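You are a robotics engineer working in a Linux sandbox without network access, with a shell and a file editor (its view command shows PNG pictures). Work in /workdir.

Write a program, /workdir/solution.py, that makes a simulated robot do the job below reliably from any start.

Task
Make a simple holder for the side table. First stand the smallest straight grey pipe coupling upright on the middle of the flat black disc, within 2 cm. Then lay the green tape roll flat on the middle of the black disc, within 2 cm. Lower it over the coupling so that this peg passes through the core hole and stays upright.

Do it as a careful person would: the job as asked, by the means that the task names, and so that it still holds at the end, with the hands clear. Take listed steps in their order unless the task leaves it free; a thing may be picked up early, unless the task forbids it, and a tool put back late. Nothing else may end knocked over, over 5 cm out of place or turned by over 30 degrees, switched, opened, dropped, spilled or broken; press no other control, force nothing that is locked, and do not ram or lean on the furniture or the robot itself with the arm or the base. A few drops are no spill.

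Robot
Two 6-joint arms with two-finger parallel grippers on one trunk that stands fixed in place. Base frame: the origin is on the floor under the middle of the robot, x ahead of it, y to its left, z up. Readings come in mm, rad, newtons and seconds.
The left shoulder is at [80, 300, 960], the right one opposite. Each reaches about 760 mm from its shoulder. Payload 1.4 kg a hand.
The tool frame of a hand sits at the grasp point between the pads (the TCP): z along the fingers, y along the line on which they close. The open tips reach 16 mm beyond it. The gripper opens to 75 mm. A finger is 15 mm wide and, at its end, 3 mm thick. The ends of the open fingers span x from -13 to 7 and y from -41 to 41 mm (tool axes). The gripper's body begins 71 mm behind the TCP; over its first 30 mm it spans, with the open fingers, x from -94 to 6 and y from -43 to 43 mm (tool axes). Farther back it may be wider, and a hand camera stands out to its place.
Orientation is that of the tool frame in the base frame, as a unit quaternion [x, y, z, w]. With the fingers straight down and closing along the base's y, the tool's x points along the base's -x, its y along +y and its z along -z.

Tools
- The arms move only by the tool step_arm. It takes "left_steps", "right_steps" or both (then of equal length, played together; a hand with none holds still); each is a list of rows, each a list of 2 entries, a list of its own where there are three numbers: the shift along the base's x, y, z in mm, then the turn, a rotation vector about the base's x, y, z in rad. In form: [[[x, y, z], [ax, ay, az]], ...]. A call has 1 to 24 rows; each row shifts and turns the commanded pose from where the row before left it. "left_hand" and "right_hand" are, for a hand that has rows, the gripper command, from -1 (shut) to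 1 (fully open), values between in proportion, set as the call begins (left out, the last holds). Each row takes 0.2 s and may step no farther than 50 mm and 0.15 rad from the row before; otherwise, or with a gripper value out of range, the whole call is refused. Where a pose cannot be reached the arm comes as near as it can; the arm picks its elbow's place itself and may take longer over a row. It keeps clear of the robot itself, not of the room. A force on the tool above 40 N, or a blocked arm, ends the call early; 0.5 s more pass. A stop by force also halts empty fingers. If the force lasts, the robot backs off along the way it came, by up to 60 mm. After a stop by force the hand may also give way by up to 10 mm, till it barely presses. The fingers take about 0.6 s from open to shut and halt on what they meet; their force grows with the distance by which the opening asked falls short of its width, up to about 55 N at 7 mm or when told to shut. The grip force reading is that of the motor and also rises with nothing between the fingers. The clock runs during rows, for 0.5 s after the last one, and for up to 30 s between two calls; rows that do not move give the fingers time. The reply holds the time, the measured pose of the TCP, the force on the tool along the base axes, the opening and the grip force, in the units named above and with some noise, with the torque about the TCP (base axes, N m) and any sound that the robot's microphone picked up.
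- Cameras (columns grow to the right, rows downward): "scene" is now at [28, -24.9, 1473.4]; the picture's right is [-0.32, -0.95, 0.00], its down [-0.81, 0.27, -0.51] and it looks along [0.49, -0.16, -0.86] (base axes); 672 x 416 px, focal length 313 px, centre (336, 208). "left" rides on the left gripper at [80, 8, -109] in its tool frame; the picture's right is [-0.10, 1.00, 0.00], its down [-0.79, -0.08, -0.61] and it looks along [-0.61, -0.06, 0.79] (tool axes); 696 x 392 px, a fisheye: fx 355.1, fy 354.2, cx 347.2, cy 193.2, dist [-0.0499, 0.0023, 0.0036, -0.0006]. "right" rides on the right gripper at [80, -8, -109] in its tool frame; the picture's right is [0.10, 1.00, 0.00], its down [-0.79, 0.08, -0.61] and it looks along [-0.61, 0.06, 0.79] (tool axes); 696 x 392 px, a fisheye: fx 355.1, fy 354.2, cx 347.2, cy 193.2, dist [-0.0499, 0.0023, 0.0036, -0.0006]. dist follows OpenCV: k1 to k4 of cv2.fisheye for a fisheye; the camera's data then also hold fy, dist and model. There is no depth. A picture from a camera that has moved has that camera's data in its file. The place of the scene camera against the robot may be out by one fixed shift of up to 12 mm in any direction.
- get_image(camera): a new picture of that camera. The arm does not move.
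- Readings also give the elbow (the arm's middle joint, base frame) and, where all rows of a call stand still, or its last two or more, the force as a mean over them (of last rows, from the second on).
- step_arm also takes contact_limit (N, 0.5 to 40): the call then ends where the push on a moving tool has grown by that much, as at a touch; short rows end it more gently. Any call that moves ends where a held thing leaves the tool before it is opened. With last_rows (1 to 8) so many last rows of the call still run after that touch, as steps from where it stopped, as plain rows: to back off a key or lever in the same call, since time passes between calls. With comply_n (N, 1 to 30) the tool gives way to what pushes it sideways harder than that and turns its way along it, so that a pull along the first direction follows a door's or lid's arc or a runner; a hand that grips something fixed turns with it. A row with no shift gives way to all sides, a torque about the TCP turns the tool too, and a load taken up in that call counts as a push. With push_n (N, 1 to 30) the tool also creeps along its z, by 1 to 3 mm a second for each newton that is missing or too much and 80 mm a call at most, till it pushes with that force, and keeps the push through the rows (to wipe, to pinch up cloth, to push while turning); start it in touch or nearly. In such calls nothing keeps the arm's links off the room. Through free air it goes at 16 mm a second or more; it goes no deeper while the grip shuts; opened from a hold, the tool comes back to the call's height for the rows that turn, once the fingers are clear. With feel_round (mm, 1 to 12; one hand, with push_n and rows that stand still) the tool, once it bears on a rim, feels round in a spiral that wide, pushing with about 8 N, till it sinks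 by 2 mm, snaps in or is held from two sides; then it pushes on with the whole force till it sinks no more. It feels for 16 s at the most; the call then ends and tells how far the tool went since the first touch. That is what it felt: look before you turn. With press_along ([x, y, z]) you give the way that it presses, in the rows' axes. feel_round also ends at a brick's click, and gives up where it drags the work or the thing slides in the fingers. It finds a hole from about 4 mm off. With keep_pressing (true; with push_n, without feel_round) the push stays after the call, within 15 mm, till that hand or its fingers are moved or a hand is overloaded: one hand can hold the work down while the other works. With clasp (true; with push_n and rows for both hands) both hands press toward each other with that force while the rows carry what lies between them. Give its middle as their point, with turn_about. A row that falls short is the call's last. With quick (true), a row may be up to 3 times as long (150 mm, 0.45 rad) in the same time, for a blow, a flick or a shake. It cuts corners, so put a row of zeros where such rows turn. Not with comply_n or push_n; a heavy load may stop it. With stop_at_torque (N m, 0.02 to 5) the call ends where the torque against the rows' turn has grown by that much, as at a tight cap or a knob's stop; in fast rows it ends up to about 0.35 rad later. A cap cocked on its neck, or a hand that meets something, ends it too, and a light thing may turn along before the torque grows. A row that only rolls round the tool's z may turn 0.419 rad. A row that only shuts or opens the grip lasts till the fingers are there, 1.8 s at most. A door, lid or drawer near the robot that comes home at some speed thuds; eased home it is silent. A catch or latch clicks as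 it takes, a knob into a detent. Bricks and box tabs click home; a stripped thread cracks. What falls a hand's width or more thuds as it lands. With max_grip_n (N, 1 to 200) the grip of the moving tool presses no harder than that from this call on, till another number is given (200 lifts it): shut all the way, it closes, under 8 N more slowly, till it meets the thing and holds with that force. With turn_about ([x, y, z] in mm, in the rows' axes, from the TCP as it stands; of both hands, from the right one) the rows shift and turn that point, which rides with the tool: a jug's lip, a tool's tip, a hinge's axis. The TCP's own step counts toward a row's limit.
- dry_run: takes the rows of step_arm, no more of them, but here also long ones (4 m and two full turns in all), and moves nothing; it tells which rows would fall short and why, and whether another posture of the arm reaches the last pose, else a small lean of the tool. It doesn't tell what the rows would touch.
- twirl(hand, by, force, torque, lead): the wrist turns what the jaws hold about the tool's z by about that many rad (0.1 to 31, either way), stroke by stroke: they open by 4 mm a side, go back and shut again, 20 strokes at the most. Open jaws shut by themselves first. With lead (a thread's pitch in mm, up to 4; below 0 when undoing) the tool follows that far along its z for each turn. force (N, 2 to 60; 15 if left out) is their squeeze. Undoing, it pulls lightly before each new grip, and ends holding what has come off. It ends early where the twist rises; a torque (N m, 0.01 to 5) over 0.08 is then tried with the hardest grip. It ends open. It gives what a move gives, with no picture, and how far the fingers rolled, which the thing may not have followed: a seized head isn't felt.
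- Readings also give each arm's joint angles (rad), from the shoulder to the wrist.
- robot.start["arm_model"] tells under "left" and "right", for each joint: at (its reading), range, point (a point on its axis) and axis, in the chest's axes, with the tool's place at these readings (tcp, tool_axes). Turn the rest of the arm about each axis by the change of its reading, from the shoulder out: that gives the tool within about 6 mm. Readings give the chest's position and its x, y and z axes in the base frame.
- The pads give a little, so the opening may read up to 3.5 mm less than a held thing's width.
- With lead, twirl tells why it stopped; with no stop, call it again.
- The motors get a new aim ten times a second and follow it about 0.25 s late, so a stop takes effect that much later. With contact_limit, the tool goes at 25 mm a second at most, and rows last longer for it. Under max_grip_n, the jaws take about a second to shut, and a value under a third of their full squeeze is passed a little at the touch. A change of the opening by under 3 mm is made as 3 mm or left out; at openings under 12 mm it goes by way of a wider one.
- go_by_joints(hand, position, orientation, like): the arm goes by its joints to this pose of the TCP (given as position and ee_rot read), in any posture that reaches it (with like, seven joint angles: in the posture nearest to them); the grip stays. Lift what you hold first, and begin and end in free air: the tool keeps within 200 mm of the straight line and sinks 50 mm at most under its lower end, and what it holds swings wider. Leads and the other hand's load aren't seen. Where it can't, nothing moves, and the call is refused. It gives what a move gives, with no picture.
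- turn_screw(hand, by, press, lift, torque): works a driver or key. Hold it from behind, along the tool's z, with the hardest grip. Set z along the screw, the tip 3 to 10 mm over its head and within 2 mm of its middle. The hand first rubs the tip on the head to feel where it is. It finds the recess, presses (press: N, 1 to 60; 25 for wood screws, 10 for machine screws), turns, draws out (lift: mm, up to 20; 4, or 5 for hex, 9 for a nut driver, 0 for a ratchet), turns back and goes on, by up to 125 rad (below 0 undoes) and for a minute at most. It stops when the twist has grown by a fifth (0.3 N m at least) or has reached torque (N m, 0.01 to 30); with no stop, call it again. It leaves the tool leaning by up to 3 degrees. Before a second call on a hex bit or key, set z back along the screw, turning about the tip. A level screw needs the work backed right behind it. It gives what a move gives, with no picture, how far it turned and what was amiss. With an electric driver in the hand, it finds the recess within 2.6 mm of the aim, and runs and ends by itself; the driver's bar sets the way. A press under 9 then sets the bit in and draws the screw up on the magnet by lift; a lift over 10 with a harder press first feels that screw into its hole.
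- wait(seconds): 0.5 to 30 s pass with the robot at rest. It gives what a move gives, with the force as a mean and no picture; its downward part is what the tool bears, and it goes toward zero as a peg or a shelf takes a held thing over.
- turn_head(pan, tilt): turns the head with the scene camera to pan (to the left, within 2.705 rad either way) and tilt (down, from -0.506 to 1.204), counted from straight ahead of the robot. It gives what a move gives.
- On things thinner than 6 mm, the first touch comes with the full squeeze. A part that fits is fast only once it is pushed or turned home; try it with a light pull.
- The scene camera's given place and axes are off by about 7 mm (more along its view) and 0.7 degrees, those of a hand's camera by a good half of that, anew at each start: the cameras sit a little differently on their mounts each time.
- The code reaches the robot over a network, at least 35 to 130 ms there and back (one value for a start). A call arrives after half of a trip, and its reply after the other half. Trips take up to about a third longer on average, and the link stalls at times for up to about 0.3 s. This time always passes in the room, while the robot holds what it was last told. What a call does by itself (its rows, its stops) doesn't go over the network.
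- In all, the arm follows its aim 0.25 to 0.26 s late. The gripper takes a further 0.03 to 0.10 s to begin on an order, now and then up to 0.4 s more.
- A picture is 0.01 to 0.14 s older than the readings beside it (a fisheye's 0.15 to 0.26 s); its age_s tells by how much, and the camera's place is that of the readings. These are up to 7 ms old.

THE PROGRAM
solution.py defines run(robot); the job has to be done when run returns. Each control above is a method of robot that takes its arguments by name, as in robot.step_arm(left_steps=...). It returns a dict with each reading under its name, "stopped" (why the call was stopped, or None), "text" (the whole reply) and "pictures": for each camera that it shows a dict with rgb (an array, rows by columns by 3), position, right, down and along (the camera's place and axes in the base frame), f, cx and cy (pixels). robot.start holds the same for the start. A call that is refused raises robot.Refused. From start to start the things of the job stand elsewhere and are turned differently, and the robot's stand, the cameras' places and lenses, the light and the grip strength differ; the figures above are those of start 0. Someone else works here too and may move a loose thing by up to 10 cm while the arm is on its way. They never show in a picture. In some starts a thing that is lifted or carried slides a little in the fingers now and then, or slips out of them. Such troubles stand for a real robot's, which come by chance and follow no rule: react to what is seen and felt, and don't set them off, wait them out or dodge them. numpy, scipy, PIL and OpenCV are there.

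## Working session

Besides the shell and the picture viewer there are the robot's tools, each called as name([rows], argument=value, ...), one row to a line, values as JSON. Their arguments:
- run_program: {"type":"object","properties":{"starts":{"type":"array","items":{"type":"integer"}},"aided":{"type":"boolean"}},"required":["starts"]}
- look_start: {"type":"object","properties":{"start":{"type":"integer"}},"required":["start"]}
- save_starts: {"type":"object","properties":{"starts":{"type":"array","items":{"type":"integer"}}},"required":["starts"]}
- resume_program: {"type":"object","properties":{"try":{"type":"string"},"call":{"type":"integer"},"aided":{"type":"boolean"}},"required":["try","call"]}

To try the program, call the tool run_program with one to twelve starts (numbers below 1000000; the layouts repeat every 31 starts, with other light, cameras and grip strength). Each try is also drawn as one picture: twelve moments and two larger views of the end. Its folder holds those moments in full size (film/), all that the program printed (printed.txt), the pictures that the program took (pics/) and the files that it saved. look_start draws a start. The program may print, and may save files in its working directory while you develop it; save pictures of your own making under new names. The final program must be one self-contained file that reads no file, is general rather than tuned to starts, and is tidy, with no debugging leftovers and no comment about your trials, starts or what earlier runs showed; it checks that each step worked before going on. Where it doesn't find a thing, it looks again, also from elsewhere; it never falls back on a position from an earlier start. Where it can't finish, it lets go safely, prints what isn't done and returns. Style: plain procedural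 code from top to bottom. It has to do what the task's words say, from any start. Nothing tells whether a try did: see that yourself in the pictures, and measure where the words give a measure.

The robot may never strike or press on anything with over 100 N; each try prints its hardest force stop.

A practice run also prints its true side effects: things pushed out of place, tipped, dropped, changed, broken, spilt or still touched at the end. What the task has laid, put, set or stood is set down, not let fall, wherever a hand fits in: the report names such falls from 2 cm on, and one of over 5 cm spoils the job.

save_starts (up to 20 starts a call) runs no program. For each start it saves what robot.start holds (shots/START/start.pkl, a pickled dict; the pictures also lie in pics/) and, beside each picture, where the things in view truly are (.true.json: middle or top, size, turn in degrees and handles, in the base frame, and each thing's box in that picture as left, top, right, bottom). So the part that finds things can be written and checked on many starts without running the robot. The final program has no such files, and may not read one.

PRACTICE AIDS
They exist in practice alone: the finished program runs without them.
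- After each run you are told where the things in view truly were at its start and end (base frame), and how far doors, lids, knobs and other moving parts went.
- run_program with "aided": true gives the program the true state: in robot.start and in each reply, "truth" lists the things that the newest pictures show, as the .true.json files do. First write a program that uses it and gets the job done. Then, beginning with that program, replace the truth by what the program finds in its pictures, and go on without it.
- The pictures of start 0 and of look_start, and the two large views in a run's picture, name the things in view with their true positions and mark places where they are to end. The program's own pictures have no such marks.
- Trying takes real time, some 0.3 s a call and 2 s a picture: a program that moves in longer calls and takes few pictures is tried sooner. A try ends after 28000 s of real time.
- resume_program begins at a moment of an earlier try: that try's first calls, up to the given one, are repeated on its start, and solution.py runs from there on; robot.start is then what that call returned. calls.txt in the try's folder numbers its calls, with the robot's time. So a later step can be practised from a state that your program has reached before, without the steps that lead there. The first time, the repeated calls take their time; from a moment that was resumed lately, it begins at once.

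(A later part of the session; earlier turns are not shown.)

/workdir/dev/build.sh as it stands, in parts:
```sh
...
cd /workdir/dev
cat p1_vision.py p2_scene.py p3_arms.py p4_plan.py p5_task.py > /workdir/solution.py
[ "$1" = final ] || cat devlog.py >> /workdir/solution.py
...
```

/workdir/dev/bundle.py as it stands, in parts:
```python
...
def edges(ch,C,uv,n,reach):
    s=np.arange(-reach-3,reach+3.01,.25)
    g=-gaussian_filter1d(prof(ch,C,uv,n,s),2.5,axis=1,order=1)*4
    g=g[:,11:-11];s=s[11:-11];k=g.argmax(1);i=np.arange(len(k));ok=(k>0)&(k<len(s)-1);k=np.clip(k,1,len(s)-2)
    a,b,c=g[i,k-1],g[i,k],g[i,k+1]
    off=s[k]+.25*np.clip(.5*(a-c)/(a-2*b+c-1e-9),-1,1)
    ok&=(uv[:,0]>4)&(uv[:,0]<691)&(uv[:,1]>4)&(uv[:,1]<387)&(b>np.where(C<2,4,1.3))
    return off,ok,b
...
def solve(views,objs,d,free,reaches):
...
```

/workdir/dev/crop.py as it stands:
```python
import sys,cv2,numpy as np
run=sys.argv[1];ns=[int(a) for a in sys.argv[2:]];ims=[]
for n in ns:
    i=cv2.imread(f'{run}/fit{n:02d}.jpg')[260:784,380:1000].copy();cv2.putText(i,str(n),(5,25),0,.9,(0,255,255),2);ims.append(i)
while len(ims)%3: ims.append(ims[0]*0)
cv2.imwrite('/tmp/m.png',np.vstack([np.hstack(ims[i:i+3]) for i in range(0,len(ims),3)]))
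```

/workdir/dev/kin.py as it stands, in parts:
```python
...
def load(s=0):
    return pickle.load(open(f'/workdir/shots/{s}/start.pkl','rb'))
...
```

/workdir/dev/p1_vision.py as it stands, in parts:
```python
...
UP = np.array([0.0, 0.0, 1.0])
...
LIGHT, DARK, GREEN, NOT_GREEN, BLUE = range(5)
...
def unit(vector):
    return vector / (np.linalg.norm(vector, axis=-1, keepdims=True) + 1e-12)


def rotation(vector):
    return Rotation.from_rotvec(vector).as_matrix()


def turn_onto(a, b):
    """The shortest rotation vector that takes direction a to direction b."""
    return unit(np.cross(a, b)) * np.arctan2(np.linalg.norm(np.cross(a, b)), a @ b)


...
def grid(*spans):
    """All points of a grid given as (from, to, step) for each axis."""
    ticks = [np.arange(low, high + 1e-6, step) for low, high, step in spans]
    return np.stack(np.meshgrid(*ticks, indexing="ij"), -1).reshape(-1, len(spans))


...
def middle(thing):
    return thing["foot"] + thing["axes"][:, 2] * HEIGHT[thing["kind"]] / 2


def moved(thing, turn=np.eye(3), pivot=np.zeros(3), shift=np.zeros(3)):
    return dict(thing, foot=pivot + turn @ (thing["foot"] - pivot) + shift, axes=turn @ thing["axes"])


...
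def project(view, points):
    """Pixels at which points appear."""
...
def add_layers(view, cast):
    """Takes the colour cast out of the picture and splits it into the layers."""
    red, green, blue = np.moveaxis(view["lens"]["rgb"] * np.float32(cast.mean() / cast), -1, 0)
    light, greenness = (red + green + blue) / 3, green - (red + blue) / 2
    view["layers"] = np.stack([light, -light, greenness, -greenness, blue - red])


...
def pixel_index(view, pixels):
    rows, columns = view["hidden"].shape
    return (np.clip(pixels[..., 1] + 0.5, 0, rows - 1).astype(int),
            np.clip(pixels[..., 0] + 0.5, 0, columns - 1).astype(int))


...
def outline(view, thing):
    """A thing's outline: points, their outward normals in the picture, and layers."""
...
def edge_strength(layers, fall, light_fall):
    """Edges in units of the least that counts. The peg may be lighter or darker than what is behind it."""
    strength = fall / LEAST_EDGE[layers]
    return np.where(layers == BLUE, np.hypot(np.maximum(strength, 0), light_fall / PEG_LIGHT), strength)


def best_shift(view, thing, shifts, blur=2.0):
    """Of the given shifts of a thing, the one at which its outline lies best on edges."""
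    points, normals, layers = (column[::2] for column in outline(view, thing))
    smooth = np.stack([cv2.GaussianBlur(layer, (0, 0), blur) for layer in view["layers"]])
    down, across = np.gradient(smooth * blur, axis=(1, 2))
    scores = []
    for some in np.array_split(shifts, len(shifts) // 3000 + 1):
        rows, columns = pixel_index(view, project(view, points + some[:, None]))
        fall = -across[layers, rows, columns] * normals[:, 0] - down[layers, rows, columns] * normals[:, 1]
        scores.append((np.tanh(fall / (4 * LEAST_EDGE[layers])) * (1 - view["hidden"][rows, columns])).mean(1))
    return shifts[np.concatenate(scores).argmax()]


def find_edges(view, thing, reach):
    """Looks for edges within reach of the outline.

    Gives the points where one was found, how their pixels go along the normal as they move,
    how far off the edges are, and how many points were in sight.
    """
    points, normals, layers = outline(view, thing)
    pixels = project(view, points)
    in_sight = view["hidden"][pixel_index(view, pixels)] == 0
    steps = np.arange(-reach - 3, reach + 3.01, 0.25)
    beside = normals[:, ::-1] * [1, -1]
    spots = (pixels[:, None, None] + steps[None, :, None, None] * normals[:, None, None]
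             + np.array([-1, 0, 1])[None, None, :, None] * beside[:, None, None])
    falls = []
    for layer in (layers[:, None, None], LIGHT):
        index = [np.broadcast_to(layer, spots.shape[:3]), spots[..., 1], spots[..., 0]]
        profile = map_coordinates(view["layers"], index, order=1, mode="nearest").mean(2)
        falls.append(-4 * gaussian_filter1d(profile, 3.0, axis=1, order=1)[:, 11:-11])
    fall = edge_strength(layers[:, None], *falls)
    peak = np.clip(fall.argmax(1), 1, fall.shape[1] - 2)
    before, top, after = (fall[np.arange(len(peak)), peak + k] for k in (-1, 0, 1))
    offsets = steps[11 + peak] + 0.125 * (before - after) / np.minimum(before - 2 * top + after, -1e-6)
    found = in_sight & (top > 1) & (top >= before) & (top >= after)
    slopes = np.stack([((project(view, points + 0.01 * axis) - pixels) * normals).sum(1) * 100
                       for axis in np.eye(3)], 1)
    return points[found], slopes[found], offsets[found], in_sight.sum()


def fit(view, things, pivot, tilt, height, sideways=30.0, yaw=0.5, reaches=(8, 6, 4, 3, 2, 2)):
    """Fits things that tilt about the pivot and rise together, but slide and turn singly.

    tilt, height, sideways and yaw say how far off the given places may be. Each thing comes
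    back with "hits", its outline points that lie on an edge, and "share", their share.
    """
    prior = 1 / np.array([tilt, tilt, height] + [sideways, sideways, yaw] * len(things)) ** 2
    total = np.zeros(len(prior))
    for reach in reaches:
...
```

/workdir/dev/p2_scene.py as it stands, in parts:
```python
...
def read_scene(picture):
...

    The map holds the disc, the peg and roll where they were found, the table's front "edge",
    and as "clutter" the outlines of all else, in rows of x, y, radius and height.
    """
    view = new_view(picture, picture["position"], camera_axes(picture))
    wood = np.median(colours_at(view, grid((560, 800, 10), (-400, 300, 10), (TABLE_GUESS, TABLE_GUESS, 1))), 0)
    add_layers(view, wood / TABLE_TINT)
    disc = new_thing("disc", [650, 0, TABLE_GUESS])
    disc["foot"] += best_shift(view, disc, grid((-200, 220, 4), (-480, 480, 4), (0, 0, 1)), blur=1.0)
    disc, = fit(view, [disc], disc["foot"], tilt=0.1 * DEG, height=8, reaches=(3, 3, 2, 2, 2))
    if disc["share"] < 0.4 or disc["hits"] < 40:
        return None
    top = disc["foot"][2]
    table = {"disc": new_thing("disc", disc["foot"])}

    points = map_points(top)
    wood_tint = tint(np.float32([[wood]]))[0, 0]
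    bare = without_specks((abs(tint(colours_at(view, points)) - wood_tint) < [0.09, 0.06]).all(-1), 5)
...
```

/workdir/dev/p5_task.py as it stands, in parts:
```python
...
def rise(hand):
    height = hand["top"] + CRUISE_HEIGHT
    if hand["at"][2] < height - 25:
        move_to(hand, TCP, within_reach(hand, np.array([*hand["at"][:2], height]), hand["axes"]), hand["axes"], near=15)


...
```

View /workdir/runs/006_start13/film.png

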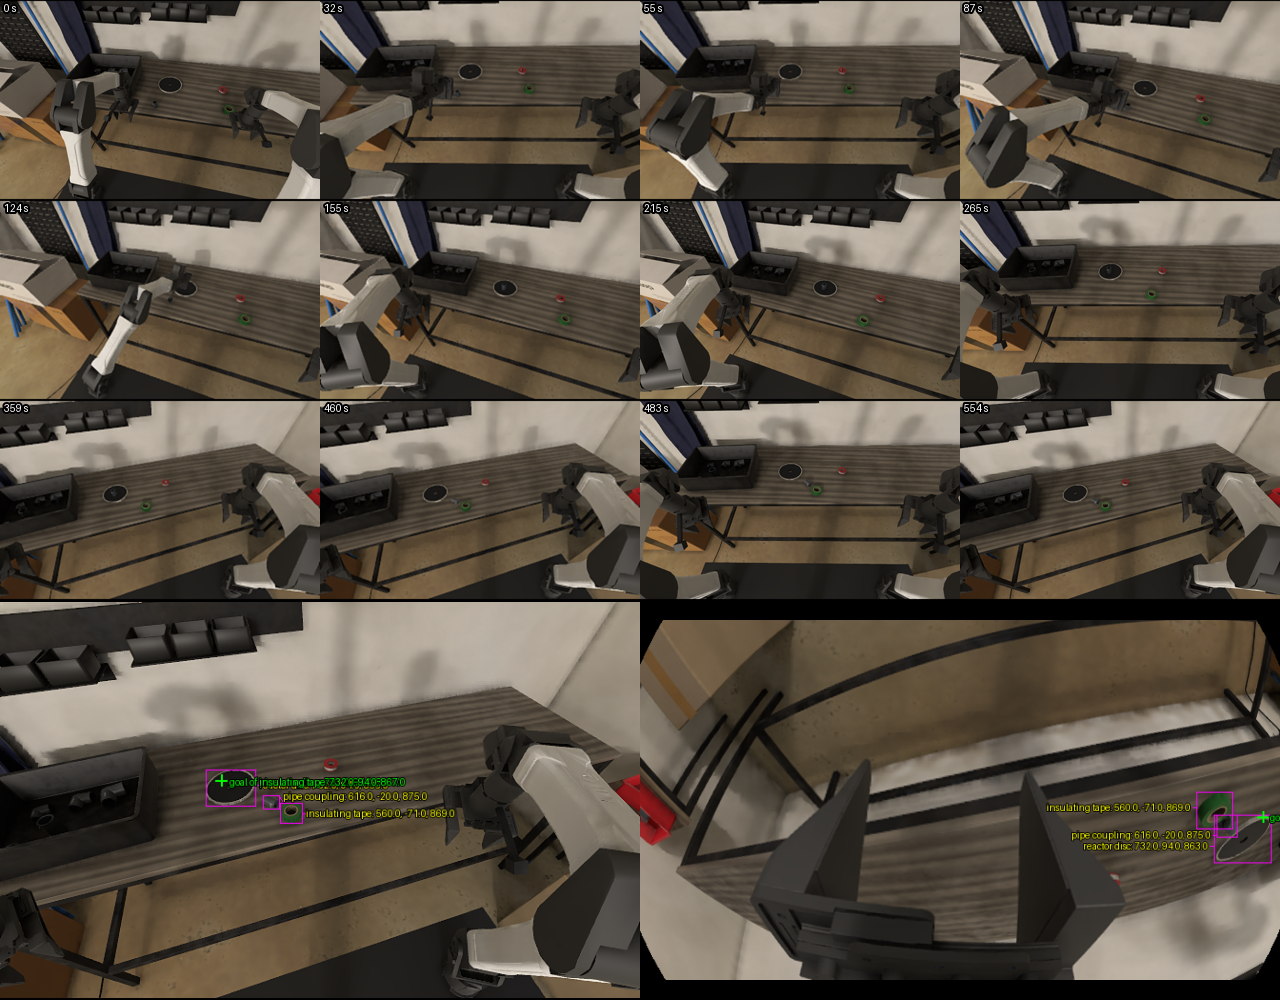

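```bash
cd /workdir/runs/006_start13; awk '/recover call 262/{f=1} f' printed.txt | cut -c1-200 | grep -v "NO foot .* share 0.[012]" | head -130
```

```text
recover call 262
park call 262
park call 262
park call 262
scene {'disc': array([731.7,  67.3, 837.3]), 'edge': np.float64(478.0), 'roll': array([558.3, -98.7, 837.3]), 'peg': array([716. ,  72.4, 837.3]), 'clutter': 231}
    265 t342 l cmd [ 267.7 -259.5   -2.1] [  1.3 -15.4 -45.6] at [524.6, 143.8, 1004.6] F [-6.8, 2.4, -4.0] g 75.0 0.0 
    266 t344 l cmd [0. 0. 0.] [0. 0. 0.] at [524.7, 143.7, 1004.7] F [-6.2, 2.6, -3.0] g 75.0 0.0 
  pic 47 disc OK foot [732.2  93.5 864.6] moved [ 0.5 26.2  0.1] lean [ 0.2 -0. ] share 0.97 107 err [ 0.2 -0.5  5.7] tilt 0
  pic 47 peg OK foot [719.2  98.7 870.7] moved [-12.9   5.7  -0. ] lean [-0.  0.] share 0.69 61 err [ 0.2 -1.3  4.3] tilt 1
inspected left lean [-1.2  2.4  1. ] top 864.7 mount [  82.4    7.9 -109.5] 81
PLAN ('left', 'roll', 'cost 3.6', 'tilt 58', array([719.2,  98.7, 870.7]), None, 'swing', np.float64(10.0), np.float64(0.0))
pick_up call 268
    269 t348 l cmd [ -37.4 -180.5   -5. ] [-12.4 -29.7  -8.2] at [487.1, -39.1, 992.8] F [4.1, -2.7, 1.2] g 75.0 0.1 
    270 t349 l cmd [0. 0. 0.] [0. 0. 0.] at [487.3, -38.8, 991.7] F [2.9, -1.4, 1.0] g 75.0 0.1 
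    271 t351 l cmd [ -5.4   4.6 -54.2] [-1.  -1.4  0.8] at [482.9, -35.1, 950.5] F [3.0, -1.1, 1.9] g 75.0 0.1 
    272 t352 l cmd [ -1.1   1.  -13.1] [0. 0. 0.] at [481.5, -33.5, 933.7] F [0.6, 0.2, 1.3] g 75.0 0.2 
  pic 48 roll NO foot [581.  -91.5 864.8] moved [ 22.3 -18.5   0.1] lean [1.  0.7] share 0.54 37 err [ 21.1 -18.7   5.3] tilt 0
Setback: the roll isn't where it was.
recover call 274
park call 274
    275 t354 l cmd [ 0.   0.  66.1] [0. 0. 0.] at [480.8, -33.7, 986.2] F [0.8, 0.6, -2.2] g 75.0 0.0 
    276 t359 l cmd [-220.8  433.7   13.5] [-0.  49.8 50.5] at [259.8, 400.1, 1007.8] F [-1.6, -1.8, -2.8] g 75.0 0.0 
recover call 276
park call 276
park call 276
park call 276
scene {'disc': array([733.5,  67.4, 839.9]), 'edge': np.float64(478.0), 'roll': array([560.5, -99.7, 839.9]), 'peg': array([716.8,  71.5, 839.9]), 'clutter': 213}
    279 t365 l cmd [ 265.7 -260.9   -8.1] [  0.8 -14.3 -45.9] at [527.1, 140.1, 1004.5] F [-6.3, 2.2, -2.8] g 75.0 0.1 
    280 t367 l cmd [0. 0. 0.] [0. 0. 0.] at [527.1, 140.1, 1004.5] F [-7.4, 2.0, -3.2] g 75.0 0.1 
  pic 50 disc OK foot [732.3  93.5 864.7] moved [-1.2 26.1 -0. ] lean [-0.1 -0. ] share 1.00 108 err [ 0.3 -0.5  5.8] tilt 0
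  pic 50 peg OK foot [719.2  99.3 870.6] moved [-13.1   5.7   0. ] lean [-0.  0.] share 0.62 55 err [ 0.2 -0.7  4.2] tilt 1
inspected left lean [-1.2  2.4  1. ] top 864.6 mount [  82.4    7.9 -109.5] 81
PLAN ('left', 'roll', 'cost 3.5', 'tilt 58', array([719.2,  99.3, 870.6]), None, 'swing', np.float64(10.0), np.float64(-0.0))
pick_up call 282
    283 t371 l cmd [ -39.3 -177.4   -5. ] [-12.7 -30.   -8.4] at [487.0, -38.7, 990.1] F [1.6, -1.8, 1.2] g 75.0 0.0 
    284 t372 l cmd [0. 0. 0.] [0. 0. 0.] at [486.9, -38.6, 990.3] F [2.5, -1.3, 0.2] g 75.0 0.1 
    285 t374 l cmd [ -4.4   3.9 -52.9] [-1.1 -1.4  1. ] at [484.0, -35.5, 951.7] F [-1.7, 1.8, 1.8] g 75.0 0.0 
    286 t375 l cmd [ -1.5   0.8 -14.3] [1.  1.4 0. ] at [482.2, -34.9, 935.9] F [-0.4, 1.6, 0.8] g 75.0 0.1 
  pic 51 roll OK foot [556.2 -81.8 871.8] moved [-3.1 -8.3  7.2] lean [-1.5  0.4] share 1.00 68 err [-3.7 -8.6 12.3] tilt 0
    289 t378 l cmd [ 46.4 -32.9 -13.2] [0. 0. 0.] at [526.3, -68.1, 921.2] F [-6.1, 4.4, -1.0] g 75.0 0.1 
  pic 52 roll OK foot [556.7 -79.2 872.4] moved [0.5 2.6 0.6] lean [-1.7  0.5] share 0.99 67 err [-3.2 -5.9 12.9] tilt 0
    292 t380 l cmd [ 25.   -8.5 -14.1] [0. 0. 0.] at [551.5, -77.6, 908.0] F [-5.8, 3.6, 0.8] g 75.0 0.1 
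  pic 53 roll OK foot [556.7 -79.4 872.3] moved [-0.1 -0.2 -0.1] lean [-1.   1.9] share 0.81 55 err [-3.  -6.3 12.7] tilt 0
    295 t382 l cmd [ -0.4   0.9 -13.1] [0. 0. 0.] at [551.6, -77.0, 897.9] F [-0.6, -0.6, 1.0] g 75.0 0.1 
    296 t383 l cmd [-0.4  0.3 -2.9] [0. 0. 0.] at [551.9, -77.1, 895.4] F [-0.1, -0.8, 2.5] g 75.0 0.0 
  pic 54 roll OK foot [556.8 -79.6 872.5] moved [ 0.1 -0.2  0.2] lean [-1.5  1. ] share 0.99 67 err [-3.  -6.4 13. ] tilt 0
    299 t387 l cmd [0. 0. 0.] [0. 0. 0.] at [552.1, -76.6, 894.6] F [-0.5, 0.6, 1.9] g 60.1 35.7 
thread_roll call 299
carry call 299
    300 t388 l cmd [-0.4 -0.6 24.1] [ 1.5 -1.   0. ] at [549.7, -74.9, 897.4] F [3.9, -2.3, -4.0] g 60.1 36.6 
    301 t389 l cmd [ 2.  -2.3 21.3] [-0.4 -1.7  0.3] at [551.5, -74.7, 914.7] F [1.0, 0.2, -2.6] g 60.1 35.3 
  pic 55 roll OK foot [556.2 -76.5 893. ] moved [-0.5 -0.2  0.4] lean [0.4 0.2] share 1.00 68 err [-4.7 -7.6 14.5] tilt 2
  load in tool [15.7 -0.3 15.9] [-84.6   3.2 -53.2] slack 85 tilt 57.5
    304 t392 l cmd [ 38.2 100.8   3.6] [-0.3 -0.3  4.6] at [589.5, 23.9, 923.4] F [3.8, -3.3, -0.2] g 60.1 36.1 
    305 t394 l cmd [ 38.6 102.7  -5. ] [-0.2  0.4  4.6] at [627.2, 127.3, 918.6] F [3.4, -1.5, -0.8] g 60.1 35.7 
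  pic 56 roll OK foot [632.5 126.1 896.9] moved [ 0.2  0.  -0.1] lean [-0.1 -0.1] share 0.99 67 err [-1.6 -1.9 12.4] tilt 1
  load in tool [15.7 -0.3 16.1] [-84.7   3.1 -53. ] slack 114 tilt 58.1
  pic 56 disc OK foot [730.   94.6 873.5] moved [-2.3  0.9  8.9] lean [-0.8 -0.6] share 0.78 68 err [-2.   0.6 14.6] tilt 0
    308 t396 l cmd [22.  -6.6 40.4] [0. 0. 0.] at [649.9, 120.3, 977.4] F [-6.0, 1.7, -0.9] g 60.1 35.4 
    309 t397 l cmd [ -0.9   0.6 -18.3] [-0.1  1.7 -0.2] at [649.5, 119.3, 955.5] F [-4.0, 0.5, -0.8] g 60.1 36.4 
  pic 57 roll OK foot [654.8 118.1 933.5] moved [ 0.3 -0.1 -0.1] lean [0.3 0.9] share 0.99 67 err [-1.  -0.9 11. ] tilt 0
  load in tool [15.6 -0.3 16.4] [-84.9   3.2 -52.7] slack 79 tilt 57.3
  pic 57 disc OK foot [730.2  95.3 870.7] moved [ 0.6  0.1 -1.3] lean [0.  0.4] share 0.72 86 err [-1.8  1.3 11.8] tilt 0
    312 t400 l cmd [ 62.7 -17.1   2.9] [0. 0. 0.] at [710.4, 101.8, 954.7] F [-13.9, 3.7, -3.6] g 60.1 36.2 
lower call 312
  pic 59 roll OK foot [717.6 100.7 937.9] moved [-0.   0.1  0.1] lean [0.2 0.2] share 0.97 66 err [-0.4 -1.3 12.4] tilt 0
  load in tool [15.6 -0.2 16.3] [-84.8   3.1 -53. ] slack 17 tilt 57.8
  pic 59 disc NO foot [731.1  93.6 872.1] moved [ 0.3 -1.7  0.8] lean [0. 0.] share 0.53 37 err [-0.9 -0.4 13.2] tilt 0
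  pic 59 disc NO foot [731.1  93.6 872.1] moved [ 0.2 -1.7  0.8] lean [-0.  0.] share 0.53 37 err [-0.9 -0.4 13.2] tilt 0
Setback: the disc isn't where it was.
recover call 316
    317 t404 l cmd [ 0.  0. 10.] [0. 0. 0.] at [712.4, 102.3, 968.7] F [-3.8, 1.7, -1.3] g 60.1 35.5 
carry call 317
    318 t405 l cmd [  0.    0.  -43.6] [0. 0. 0.] at [712.0, 102.9, 917.4] F [2.2, -1.2, 0.7] g 60.1 36.5 
  pic 60 roll OK foot [716.7 102.1 895.4] moved [-0.2 -0.  -0. ] lean [0.7 1.4] share 0.88 60 err [-1.1 -1.1 12.9] tilt 2
  load in tool [15.7 -0.3 16.1] [-84.8   3.  -52.9] slack 25 tilt 56.5
    321 t408 l cmd [-53.8 -60.    7.7] [-0.8 -1.4 -3.2] at [659.3, 43.8, 915.1] F [6.2, -2.2, -0.7] g 60.1 35.8 
    322 t409 l cmd [-0.7 -0.9 10.1] [0. 0. 0.] at [657.8, 44.2, 922.1] F [-4.1, 2.4, -1.8] g 60.1 35.7 
    323 t411 l cmd [-52.8 -61.5   3. ] [-0.3 -0.9 -2.8] at [605.2, -18.9, 928.6] F [6.3, -3.5, 0.0] g 60.1 36.1 
    324 t413 l cmd [-53.4 -58.6  -3.5] [ 0.  -0.1 -3.3] at [551.4, -76.8, 925.5] F [5.5, -4.4, -0.1] g 60.1 36.1 
lower call 324
    325 t413 l cmd [ 0.2 -0.6 -3. ] [0. 0. 0.] at [552.2, -77.2, 925.8] F [3.6, -3.9, 0.1] g 60.1 35.7 
    326 t414 l cmd [-0.4 -0.2 -3. ] [0. 0. 0.] at [552.8, -77.0, 925.1] F [6.4, -5.3, 0.0] g 60.1 35.6 
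    327 t415 l cmd [-0.9 -0.3 -3. ] [0. 0. 0.] at [551.8, -77.8, 923.7] F [2.8, -1.7, 0.1] g 60.1 35.9 
    328 t416 l cmd [-0.2  0.3 -3. ] [0. 0. 0.] at [550.9, -78.2, 921.7] F [0.1, 1.8, 0.3] g 60.1 36.1 
    329 t417 l cmd [ 0.4  0.5 -3. ] [0. 0. 0.] at [551.3, -78.2, 921.2] F [2.2, -1.3, 2.4] g 60.1 35.9 
    330 t417 l cmd [ 0.1  0.6 -3. ] [0. 0. 0.] at [551.7, -77.4, 920.3] F [2.0, -0.7, 1.2] g 60.1 35.6 
    331 t418 l cmd [-0.2  0.1 -3. ] [0. 0. 0.] at [551.7, -77.6, 919.2] F [2.8, -0.9, 1.4] g 60.1 35.8 
    332 t419 l cmd [ 0.1  0.1 -2.8] [0.6 1.5 0.2] at [550.4, -76.3, 914.5] F [-4.9, 4.5, -1.9] g 60.1 35.6 
    333 t420 l cmd [ 1.  -0.8 -3. ] [0. 0. 0.] at [550.6, -77.6, 912.3] F [-4.7, 4.3, 1.1] g 60.1 36.0 
    334 t421 l cmd [ 0.9  0.1 -3. ] [0. 0. 0.] at [551.1, -76.7, 909.0] F [-3.9, 3.0, 0.0] g 60.1 35.9 
    335 t421 l cmd [ 0.6 -0.6 -3. ] [0. 0. 0.] at [551.0, -76.8, 904.6] F [-2.9, 3.1, 1.4] g 60.1 35.8 
    336 t422 l cmd [ 0.7 -0.6 -3. ] [0. 0. 0.] at [551.8, -77.1, 900.9] F [-6.8, 6.3, -0.1] g 60.1 35.8 
    337 t423 l cmd [ 0.1 -0.4 -3. ] [0. 0. 0.] at [552.8, -78.1, 901.1] F [-5.5, 4.5, 0.0] g 60.1 35.4 
    338 t424 l cmd [-0.6  0.4 -3. ] [0. 0. 0.] at [553.3, -79.5, 901.4] F [-2.1, 2.6, 1.7] g 60.1 35.7 
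    339 t425 l cmd [ 0.   0.  13.9] [0. 0. 0.] at [551.7, -77.0, 899.9] F [-2.8, 2.3, -2.1] g 60.1 35.7 
let_go call 339
    340 t427 l cmd [0. 0. 0.] [0. 0. 0.] at [551.5, -77.5, 900.2] F [-2.7, 1.9, -0.6] g 75.0 0.0 
    341 t428 l cmd [ 0.  0. 12.] [0. 0. 0.] at [553.0, -78.3, 907.9] F [0.9, 0.2, -3.0] g 75.0 0.0 
    342 t429 l cmd [-31.6  15.   40. ] [0. 0. 0.] at [526.6, -66.0, 957.0] F [4.3, -2.1, -1.1] g 75.0 0.1 
park call 342
    343 t430 l cmd [ 0.   0.  49.3] [0. 0. 0.] at [525.2, -64.1, 1000.5] F [-0.1, 0.6, -2.8] g 75.0 0.0 
    344 t435 l cmd [-265.2  464.1    5.8] [-1.7 49.2 50.9] at [257.2, 398.3, 1016.8] F [0.9, -1.7, 0.4] g 75.0 0.0 
recover call 344
park call 344
park call 344
park call 344
scene {'disc': array([737.5,  67.3, 845.1]), 'edge': np.float64(482.0), 'roll': array([564.3, -97.9, 845.1]), 'peg': array([618.1, -44.9, 845.1]), 'clutter': 187}
    347 t441 l cmd [ 262.8 -256.3  -10.5] [  1.  -14.3 -45.8] at [520.4, 145.0, 1010.4] F [-7.0, 1.9, -3.7] g 75.0 0.0 
    348 t443 l cmd [0. 0. 0.] [0. 0. 0.] at [520.4, 144.9, 1010.4] F [-6.4, 1.5, -3.1] g 75.0 0.0 
  pic 62 disc OK foot [730.8  93.1 863.7] moved [-6.8 25.8 -7.6] lean [0.6 0.3] share 0.97 108 err [-1.2 -0.9  4.8] tilt 0
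inspected left lean [-1.1  2.3  1.4] top 865.4 mount [  82.4    7.9 -109.5] 81
PLAN ('left', 'peg', 'cost 3.8', 'tilt 58', array([720.5,  94.9, 871.4]), None, 'swing', np.float64(20.0), np.float64(0.0))
pick_up call 350
    351 t446 l cmd [  12.9 -151.5  -10.1] [ -7.2 -31.2   8.2] at [532.4, -7.5, 1004.4] F [0.2, 0.3, 0.4] g 75.0 0.0 
    352 t449 l cmd [0. 0. 0.] [0. 0. 0.] at [532.0, -6.7, 1000.9] F [-1.7, 2.4, 0.2] g 51.3 0.1 
    353 t450 l cmd [ -4.5   1.2 -51.1] [0. 0. 0.] at [528.9, -5.2, 954.1] F [-0.8, -0.1, 2.0] g 51.3 0.1 
  pic 63 peg NO foot [700.7 -36.7 841.4] moved [ 88.7 -16.  -24. ] lean [0.6 0.5] share 0.42 30 err [ 84.9 -16.9 -14. ] tilt 92
Setback: the peg isn't where it was.
recover call 355
park call 355
    356 t453 l cmd [ 0.   0.  46.4] [0. 0. 0.] at [528.6, -6.1, 981.1] F [-0.5, 0.6, -2.8] g 51.3 0.1 
    357 t454 l cmd [ 0.2  0.9 19.3] [-1.1 -1.2  0.3] at [529.2, -5.9, 1002.1] F [0.8, -0.1, -1.8] g 51.3 0.1 
    358 t459 l cmd [-269.2  405.9   -1.7] [-6.8 48.2 34.8] at [258.1, 400.2, 1008.7] F [-1.2, -1.8, -2.7] g 51.3 0.2 
recover call 358
park call 358
park call 358
park call 358
scene {'disc': array([731.2,  67.7, 837.5]), 'edge': np.float64(478.0), 'roll': array([558.8, -97.2, 837.5]), 'peg': array([612.7, -43.7, 837.5]), 'clutter': 204}
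    361 t464 l cmd [ 265.2 -260.5   -8.3] [  0.6 -14.3 -46. ] at [526.1, 141.7, 1005.2] F [1.8, -0.6, 0.6] g 51.3 0.1 
```

```bash
cd /workdir/dev; python3 crop.py ../runs/006_start13 8 15 30 33 34 40
```

```text
(no output)
```

View /tmp/m.png

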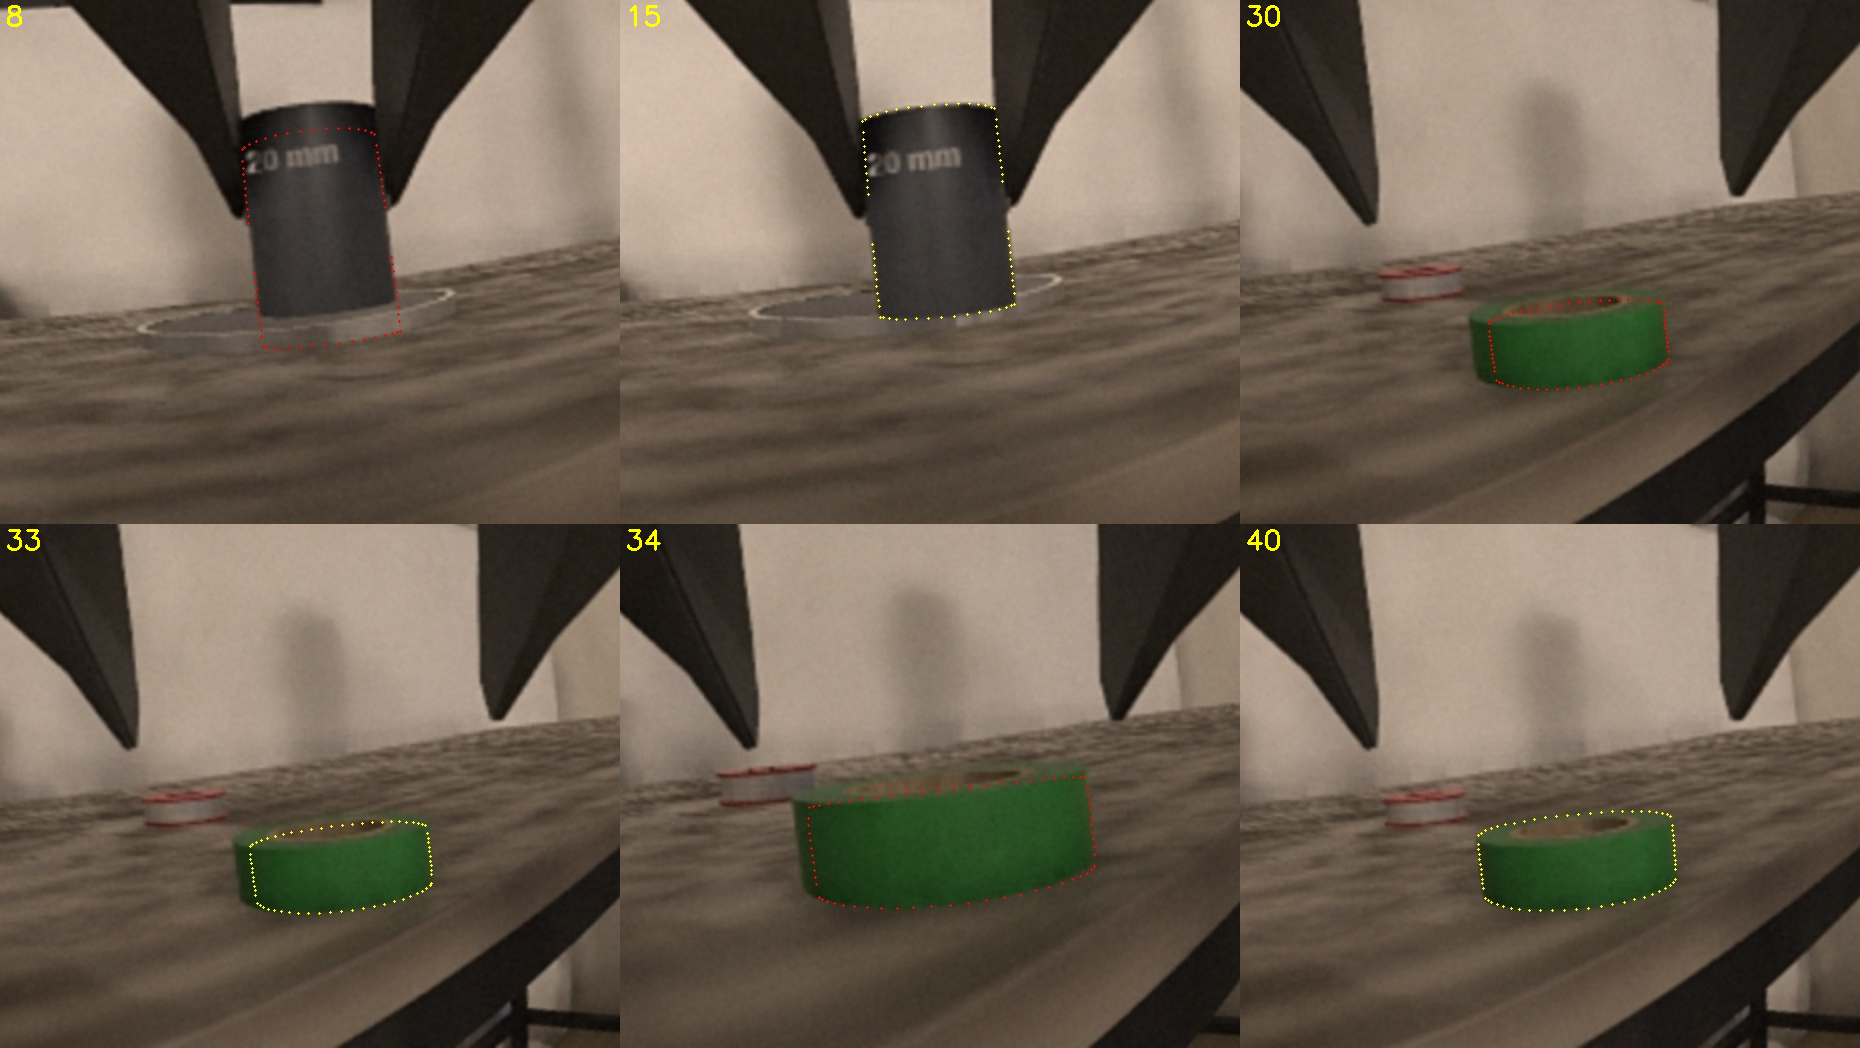

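```bash
cd /workdir/dev; mkdir -p old1; cp p*.py devlog.py old1/
python3 - <<'E'
import re
s=open('p1_vision.py').read()
a=s.index('def best_shift'); b=s.index('def find_edges')
s=s[:a]+'''def ranked(view, thing, shifts, blur):
    """The given shifts of a thing, first those at which its outline lies best on edges."""
    points, normals, layers = (column[::2] for column in outline(view, thing))
    if blur not in view["slopes"]:
        smooth = np.stack([cv2.GaussianBlur(layer, (0, 0), blur) for layer in view["layers"]])
        view["slopes"][blur] = np.gradient(smooth * blur, axis=(1, 2))
    down, across = view["slopes"][blur]
    scores = []
    for some in np.array_split(shifts, len(shifts) // 3000 + 1):
        rows, columns = pixel_index(view, project(view, points + some[:, None]))
        falls = [-across[layer, rows, columns] * normals[:, 0] - down[layer, rows, columns] * normals[:, 1]
                 for layer in (layers, LIGHT)]
        scores.append((np.tanh(edge_strength(layers, *falls) / 4) * (1 - view["hidden"][rows, columns])).mean(1))
    return shifts[np.argsort(-np.concatenate(scores))]


'''+s[b:]
s=s.replace('''    view["layers"] = np.stack([light, -light, greenness, -greenness, blue - red])
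''','''    view["layers"], view["slopes"] = np.stack([light, -light, greenness, -greenness, blue - red]), {}
''')
s=s.rstrip('\n')+'''


def best_fit(view, thing, spread, rise, tilt):
    """Fits a thing from its given place and from the likeliest others within spread and rise."""
    sight = middle(thing) - view["place"]
    pitch, across = np.linalg.norm(sight) / 100, unit(np.cross(sight, UP))
    frame = np.array([across, unit(np.cross(across, sight)), unit(sight)])
    upward, onward = abs(frame[1:]) @ [spread, spread, rise]
    shifts = grid((-spread, spread, pitch), (-upward, upward, pitch), (-onward, onward, 3 * pitch)) @ frame
    shifts = shifts[(np.hypot(*shifts[:, :2].T) <= spread) & (abs(shifts[:, 2]) <= rise + 1.5 * pitch)]
    shifts[:, 2] = np.clip(shifts[:, 2], -rise, rise)
    shifts, guesses = ranked(view, thing, shifts, blur=2.5), [thing]
    while len(shifts) and len(guesses) < 5:
        guesses.append(moved(thing, shift=shifts[0]))
        shifts = shifts[np.linalg.norm((shifts - shifts[0]) @ frame.T * [1, 1, 0.4], axis=1) > 2 * pitch]
    for _ in range(2):
        guesses = [fit(view, guess, middle(guess), tilt, max(rise, 0.5)) for guess in guesses]
        guesses = sorted(guesses, key=lambda guess: -guess["hits"])[:2]
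    return guesses[0]


'''
a=s.index('def fit('); b=s.index('def best_fit')
s=s[:a]+'''def fit(view, thing, pivot, tilt, height, sideways=30.0, yaw=0.5, reaches=(8, 6, 4, 3, 2, 2)):
    """Shifts a thing, and turns it about the pivot, until its outline lies on the picture's edges.

    tilt, height, sideways and yaw say how far off its given place may be. It comes back
    with "hits", the number of outline points that lie on an edge, and "share", their share.
    """
    prior = 1 / np.array([tilt, tilt, yaw, sideways, sideways, height]) ** 2
    total = np.zeros(6)
    for reach in reaches:
        points, slopes, offsets, _ = find_edges(view, thing, reach)
        slopes, change = np.hstack([np.cross(points - pivot, slopes), slopes]), np.zeros(6)
        for scale in (reach, reach / 2, reach / 4, reach / 5):
            weighted = slopes.T / (1 + ((offsets - slopes @ change) / scale) ** 2)
            change = np.linalg.solve(weighted @ slopes + np.diag(prior), weighted @ offsets - prior * total)
        total += change
        thing = moved(thing, rotation(change[:3]), pivot, change[3:])
    _, _, offsets, in_sight = find_edges(view, thing, 2)
    hits = int((abs(offsets) < 0.9).sum())
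    return dict(thing, hits=hits, share=hits / max(in_sight, 1))


'''+s[b:]
open('p1_vision.py','w').write(s)
s=open('p2_scene.py').read()
s=s.replace('best_shift(view, disc, grid((-200, 220, 4), (-480, 480, 4), (0, 0, 1)), blur=1.0)','ranked(view, disc, grid((-200, 220, 4), (-480, 480, 4), (0, 0, 1)), blur=1.0)[0]')
s=s.replace('disc, = fit(view, [disc],','disc = fit(view, disc,')
open('p2_scene.py','w').write(s)
E
cat > replay.py <<'E'
import sys,pickle,glob,time
exec(''.join(open('/workdir/dev/'+f).read() for f in('p1_vision.py','p2_scene.py','p3_arms.py')))
np.set_printoptions(suppress=True,linewidth=200,precision=1)
def seeks(run):
    for n,ss in pickle.load(open(run+'/log.pkl','rb'))['seeks']:
        for s in ss:
            add_layers(s['view'],s['cast']); s['n']=n
            yield s
            del s['view']['layers'], s['view']['slopes']
if __name__=='__main__':
  out=[]
  for run in sys.argv[1:]:
    for s in seeks(run):
        t0=time.time();t=best_fit(s['view'],s['thing'],*s['args']);o=s['found'];dt=time.time()-t0
        e=lambda t:middle(t)-s['truth']['centre'] if s['truth'] else np.zeros(3)+999
        there=np.linalg.norm(e(t))<24
        out.append((t['kind']+('S' if t.get('sunk') else ''),there,t['share'],t['hits'],dt))
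        if (np.linalg.norm(middle(t)-middle(o))>2 and (there or s['ok'])) or (there and t['share']<.62) or (not there and t['share']>.4):
            print(run[-11:],s['n'],t['kind'],s['args'][:2],'old',s['ok'],e(o),'%.2f'%o['share'],'new',e(t),'%.2f'%t['share'],t['hits'],np.degrees(turn_onto(UP,t['axes'][:,2]))[:2])
  for k in('disc','peg','pegS','roll'):
    for th in(True,False):
        v=np.array([o[2:] for o in out if o[0]==k and o[1]==th])
        if len(v):print(k,th,len(v),np.percentile(v[:,0]*100,[0,5,50,95,100]),'t',v[:,2].mean(),v[:,2].max())
E
python3 replay.py ../runs/005* ../runs/006*
```

```text
/005_start0 7 peg (8, 4) old True [ 3.9 -4.5 -0.7] 0.74 new [-1.2 -1.9  1.6] 0.85 61 [-0.6  1.4]
/005_start0 8 peg (8, 4) old True [ 3.  -4.2  0.2] 0.85 new [-1.3 -2.   2. ] 0.86 62 [-0.4  1.4]
/005_start0 18 peg (8, 4) old True [ 3.9 -3.3 -1.1] 0.75 new [-0.5 -1.6  0.8] 0.93 67 [-0.7  0.8]
/005_start0 19 peg (12, 12) old True [ 2.2 -2.5  1.5] 0.74 new [-0.6 -1.3  2.9] 0.82 59 [0.9 2.7]
/005_start0 20 peg (12, 12) old True [ 3.5 -6.6  1.3] 0.64 new [-1.6 -0.9  3.8] 0.83 60 [-1.8  0. ]
/005_start0 21 peg (12, 12) old True [ 1.3 -4.6  1.2] 0.67 new [-1.6 -1.2  3. ] 0.82 59 [ 0.2 -0.3]
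/005_start0 22 peg (12, 12) old True [ 3.6 -4.8  2. ] 0.62 new [-0.4 -0.2  4.2] 0.78 56 [-0.2  0.4]
/005_start0 31 peg (25, 1.5) old False [ 1.2 10.9 -1.5] 0.76 new [-5.8  7.4 -3.6] 0.65 11 [-0. -0.]
/005_start0 34 peg (66, 0) old True [-2.6 13.8 -1.1] 0.62 new [-3.  13.6 -1.2] 0.59 52 [0.1 0.1]
/005_start0 40 peg (25, 1.5) old True [ 7.5 13.6 -2.4] 0.86 new [-0.2  9.5 -2. ] 0.77 20 [-0. -0.]
/005_start0 52 peg (25, 1.5) old True [ 7.  12.3 -2.1] 0.73 new [ 1.8  9.1 -2.4] 0.67 16 [0. 0.]
/005_start0 54 peg (8, 1.5) old True [ 6.4 -0.3 -2.6] 0.62 new [ 4.5 -1.4 -0.9] 0.68 45 [0.2 0.1]
/005_start0 56 peg (8, 1.5) old True [ 3.2 -2.2 -0.5] 0.70 new [ 1.1 -3.3  1.6] 0.74 45 [ 0.2 -0.1]
/005_start0 58 peg (8, 1.5) old True [ 2.3 -0.1  0.1] 0.60 new [ 3.9  1.  -1.4] 0.75 42 [0.1 0.1]
006_start13 8 peg (12, 12) old False [-4.5 -3.3  5.4] 0.50 new [-3.  -3.9 11.2] 0.81 58 [0.2 1. ]
006_start13 30 roll (45, 20) old False [ 11.  -27.2   6.3] 0.53 new [-3.3 -6.8 13.9] 1.00 68 [-1.2  0. ]
006_start13 33 roll (45, 20) old True [  7.1 -24.3   7.9] 0.57 new [-4.2 -8.  14.1] 1.00 68 [-1.2  0.1]
006_start13 34 roll (15, 8) old False [ -3.5 -15.1  11.4] 0.53 new [-7.  -9.2 12.3] 0.65 44 [3.1 4.4]
006_start13 37 roll (45, 20) old False [ 10.8 -29.1   5.9] 0.41 new [-3.8 -7.8 14.1] 1.00 68 [-1.4  0.2]
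006_start13 48 roll (45, 20) old False [ 21.1 -18.7   5.3] 0.54 new [-3.1 -8.1 12.8] 1.00 68 [-2.1  0.3]
006_start13 59 disc (20, 20) old False [-0.9 -0.4 13.2] 0.53 new [-0.9 -0.4 13.2] 0.53 37 [0.  0.1]
006_start13 59 disc (130, 24) old False [-0.9 -0.4 13.2] 0.53 new [-0.9 -0.4 13.2] 0.53 37 [0.  0.1]
006_start13 63 peg (45, 20) old False [ 84.9 -16.9 -14. ] 0.42 new [ 28.6 -30.9   8.7] 0.53 38 [ 1.1 -0.4]
006_start13 66 peg (45, 20) old False [47.2 -9.7 -7.7] 0.33 new [ 76.  -14.6 -13.3] 0.47 34 [1.2 0.2]
006_start13 69 peg (45, 20) old False [ 69.7 -13.3 -11.2] 0.39 new [ 39.5 -33.8   0.4] 0.50 36 [-0.1  0.3]
006_start13 72 peg (45, 20) old False [ 79.4 -54.7  -7.9] 0.51 new [27.6 -8.9 13.6] 0.51 37 [0.7 0.3]
006_start13 75 peg (45, 20) old False [ 64.2 -10.1  -5.9] 0.46 new [ 33.8 -31.7   4.5] 0.65 47 [ 1.7 -0.3]
/006_start2 6 peg (8, 5) old True [ 2.3 -8.2 11.6] 0.57 new [ 2.6 -8.2 11.5] 0.61 44 [1.5 2.3]
/006_start2 18 roll (15, 8) old True [ -6.7 -15.7  17. ] 1.00 new [ -6.7 -15.6  17. ] 1.00 84 [-0.4  0. ]
/006_start2 19 roll (8, 5) old True [ -6.8 -16.   17.3] 1.00 new [ -6.8 -16.   17.3] 1.00 68 [-0.4 -0.2]
/006_start2 20 roll (8, 4) old True [ -6.5 -16.3  17.2] 0.99 new [ -6.5 -16.3  17.2] 0.99 67 [-0.7 -0.3]
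/006_start2 21 roll (12, 12) old True [ -6.6 -15.5  17.3] 0.94 new [ -6.6 -15.5  17.3] 0.94 64 [-0.4  0. ]
/006_start2 24 disc (20, 20) old True [-1.7 -9.2 15.6] 0.61 new [-1.7 -9.2 15.6] 0.61 45 [-0.1  0.1]
/006_start2 25 disc (20, 20) old True [ -1.3 -11.   16.4] 0.60 new [ -1.3 -11.   16.4] 0.60 49 [ 0.1 -0.1]
006_start26 23 disc (20, 20) old False [-2.9  4.6  9.3] 0.55 new [-3.   4.5  9.2] 0.55 33 [ 0.  -0.2]
006_start26 23 disc (130, 24) old False [-2.8  4.7  9.2] 0.55 new [-3.   4.5  9.2] 0.55 33 [ 0.  -0.2]
006_start29 2 peg (66, 0) old False [  94.  -156.2    3.9] 0.31 new [  84.8 -179.1    4. ] 0.42 37 [-0.  0.]
006_start29 16 peg (12, 12) old False [30.1 22.  -2.3] 0.50 new [ 2.4  0.7 -0.3] 0.78 56 [ 0.  -0.7]
006_start29 23 peg (12, 12) old False [29.6 21.4 -3.5] 0.50 new [ 2.1  0.3 -0.9] 0.76 55 [ 0.1 -0.2]
006_start29 32 peg (12, 12) old False [30.9  9.  -4.3] 0.54 new [ 2.9 -2.6 -0.9] 0.86 62 [ 0.8 -0.6]
006_start29 34 peg (12, 12) old False [29.9 10.6 -2.2] 0.49 new [ 2.6 -1.5  0.4] 0.85 61 [ 0.2 -0.5]
006_start29 40 peg (8, 4) old False [-1.3 -3.9 -2.2] 0.44 new [-0.9 -3.8 -2.2] 0.51 37 [0.1 0.2]
006_start29 42 peg (66, 0) old True [ 2.2 -0.4 -1.8] 0.60 new [ 2.  -0.5 -1.7] 0.59 52 [-0.   0.1]
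006_start29 46 peg (8, 4) old True [-1.8 -2.8 -2.1] 0.60 new [-1.8 -2.8 -2.1] 0.60 43 [-0.3  1. ]
006_start29 50 peg (12, 12) old False [ 2.7 -0.6 -6. ] 0.50 new [ 2.9 -0.5  0.3] 0.83 60 [ 0.7 -1.1]
006_start29 51 peg (12, 12) old False [-3.1 -4.  -9.6] 0.50 new [ 2.5 -1.8  0.4] 0.83 60 [ 0.7 -0.9]
006_start29 61 disc (20, 20) old True [ 2.8 -2.3  0.8] 0.57 new [ 2.8 -2.3  0.8] 0.57 43 [-0.1 -0.1]
/006_start4 22 roll (8, 4) old True [ 9.3  0.7 -6.6] 0.66 new [ 6.2  5.2 -3.9] 0.74 50 [-0.  -1.2]
/006_start4 24 roll (8, 4) old False [ 6.8  0.4 -6.6] 0.47 new [ 5.   3.  -3.3] 0.81 55 [-0.  -1.3]
/006_start4 32 roll (12, 12) old True [ 3.4  5.3 -5.9] 0.62 new [ 3.4  5.3 -5.9] 0.62 42 [0.4 0.1]
/006_start4 35 roll (12, 12) old True [ 4.   6.6 -5.3] 0.62 new [ 4.   6.6 -5.3] 0.62 42 [0.3 1. ]
/006_start4 37 roll (12, 12) old True [ 2.9  6.  -4.9] 0.60 new [ 2.9  6.  -4.9] 0.60 41 [0.3 1. ]
/006_start9 2 disc (70, 24) old True [-10.2   0.4 -22.1] 1.00 new [-10.2   0.4 -22.1] 1.00 126 [2.2 3.2]
/006_start9 16 roll (8, 5) old True [-1.8  1.8 10.4] 0.59 new [-2.2  1.6 10.3] 0.62 42 [-1.6  2.8]
/006_start9 23 disc (20, 20) old True [ 0.4  2.8 15.2] 0.59 new [ 0.4  2.6 15. ] 0.58 40 [-0.  -0.2]
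/006_start9 25 disc (20, 20) old True [ 0.9  4.3 16.3] 0.58 new [ 0.9  4.3 16.2] 0.58 43 [ 0.  -0.1]
/006_start9 26 disc (20, 20) old True [-0.4  5.7 16.7] 0.59 new [-0.4  5.7 16.7] 0.59 44 [ 0.  -0.1]
disc True 116 [ 52.9  58.1  91.3 100.  100. ] t 0.31481431887067596 2.387854814529419
disc False 1 [100. 100. 100. 100. 100.] t 0.3145756721496582 0.3145756721496582
peg True 158 [ 51.4  64.7  84.7  98.6 100. ] t 0.18714541121374204 0.3318972587585449
peg False 33 [17.  20.  27.3 51.9 65.3] t 0.2103912469112512 0.2843663692474365
pegS True 5 [62.5 65.  75.  80.6 81.2] t 0.06755757331848145 0.08367156982421875
roll True 119 [ 60.3  66.5  89.3 100.  100. ] t 0.1791703981511733 0.3061504364013672
roll False 60 [  0.    0.    0.   94.3 100. ] t 0.18955735365549722 0.27559900283813477
```

```bash
cd /workdir/dev; cat > show.py <<'E'
# show.py run:n[:kind] ...  -> /tmp/m.png ; re-fits the logged view and draws hits (yellow) and misses (red)
import sys
exec(open('/workdir/dev/replay.py').read().split("if __name__")[0])
ims=[]
for a in sys.argv[1:]:
    run,n,*k=a.split(':');run=glob.glob('/workdir/runs/'+run)[0]
    for m,ss in pickle.load(open(run+'/log.pkl','rb'))['seeks']:
        if m!=int(n):continue
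        s=[s for s in ss if not k or s['thing']['kind']==k[0]][0];v=s['view'];add_layers(v,s['cast'])
        t=best_fit(v,s['thing'],*s['args']);px=project(v,outline(v,t)[0])
        p,_,o,_=find_edges(v,t,2);good=project(v,p[abs(o)<.9])
        c=(px.min(0)+px.max(0))/2;half=max((px.max(0)-px.min(0))/[1.25,1])*.62+6;z=200/half
        M=np.array([[-z,0,250+z*c[0]],[0,-z,200+z*c[1]]])
        im=cv2.warpAffine(np.clip((v['lens']['rgb'][...,::-1]/255.)**.7*255,0,255).astype(np.uint8),M,(500,400),flags=cv2.INTER_CUBIC)
        hid=v['hidden'][pixel_index(v,px)]>0
        for q,h in zip(px,hid):cv2.circle(im,tuple((M@[*q,1]).round().astype(int).tolist()),1,(255,0,0) if h else (0,0,255),-1)
        for q in good:cv2.circle(im,tuple((M@[*q,1]).round().astype(int).tolist()),1,(0,255,255),-1)
        cv2.putText(im,'%s %.2f'%(a,t['share']),(5,20),0,.55,(255,255,0),1);ims.append(im)
while len(ims)%3: ims.append(ims[0]*0)
cv2.imwrite('/tmp/m.png',np.vstack([np.hstack(ims[i:i+3]) for i in range(0,len(ims),3)]))
E
python3 show.py 006_start13:34:roll 006_start13:59:disc 006_start13:75:peg 006_start2:6:peg 006_start29:40:peg 006_start29:42:peg 006_start4:37:roll 006_start9:16:roll 006_start4:22:roll
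```

```text
(no output)
```

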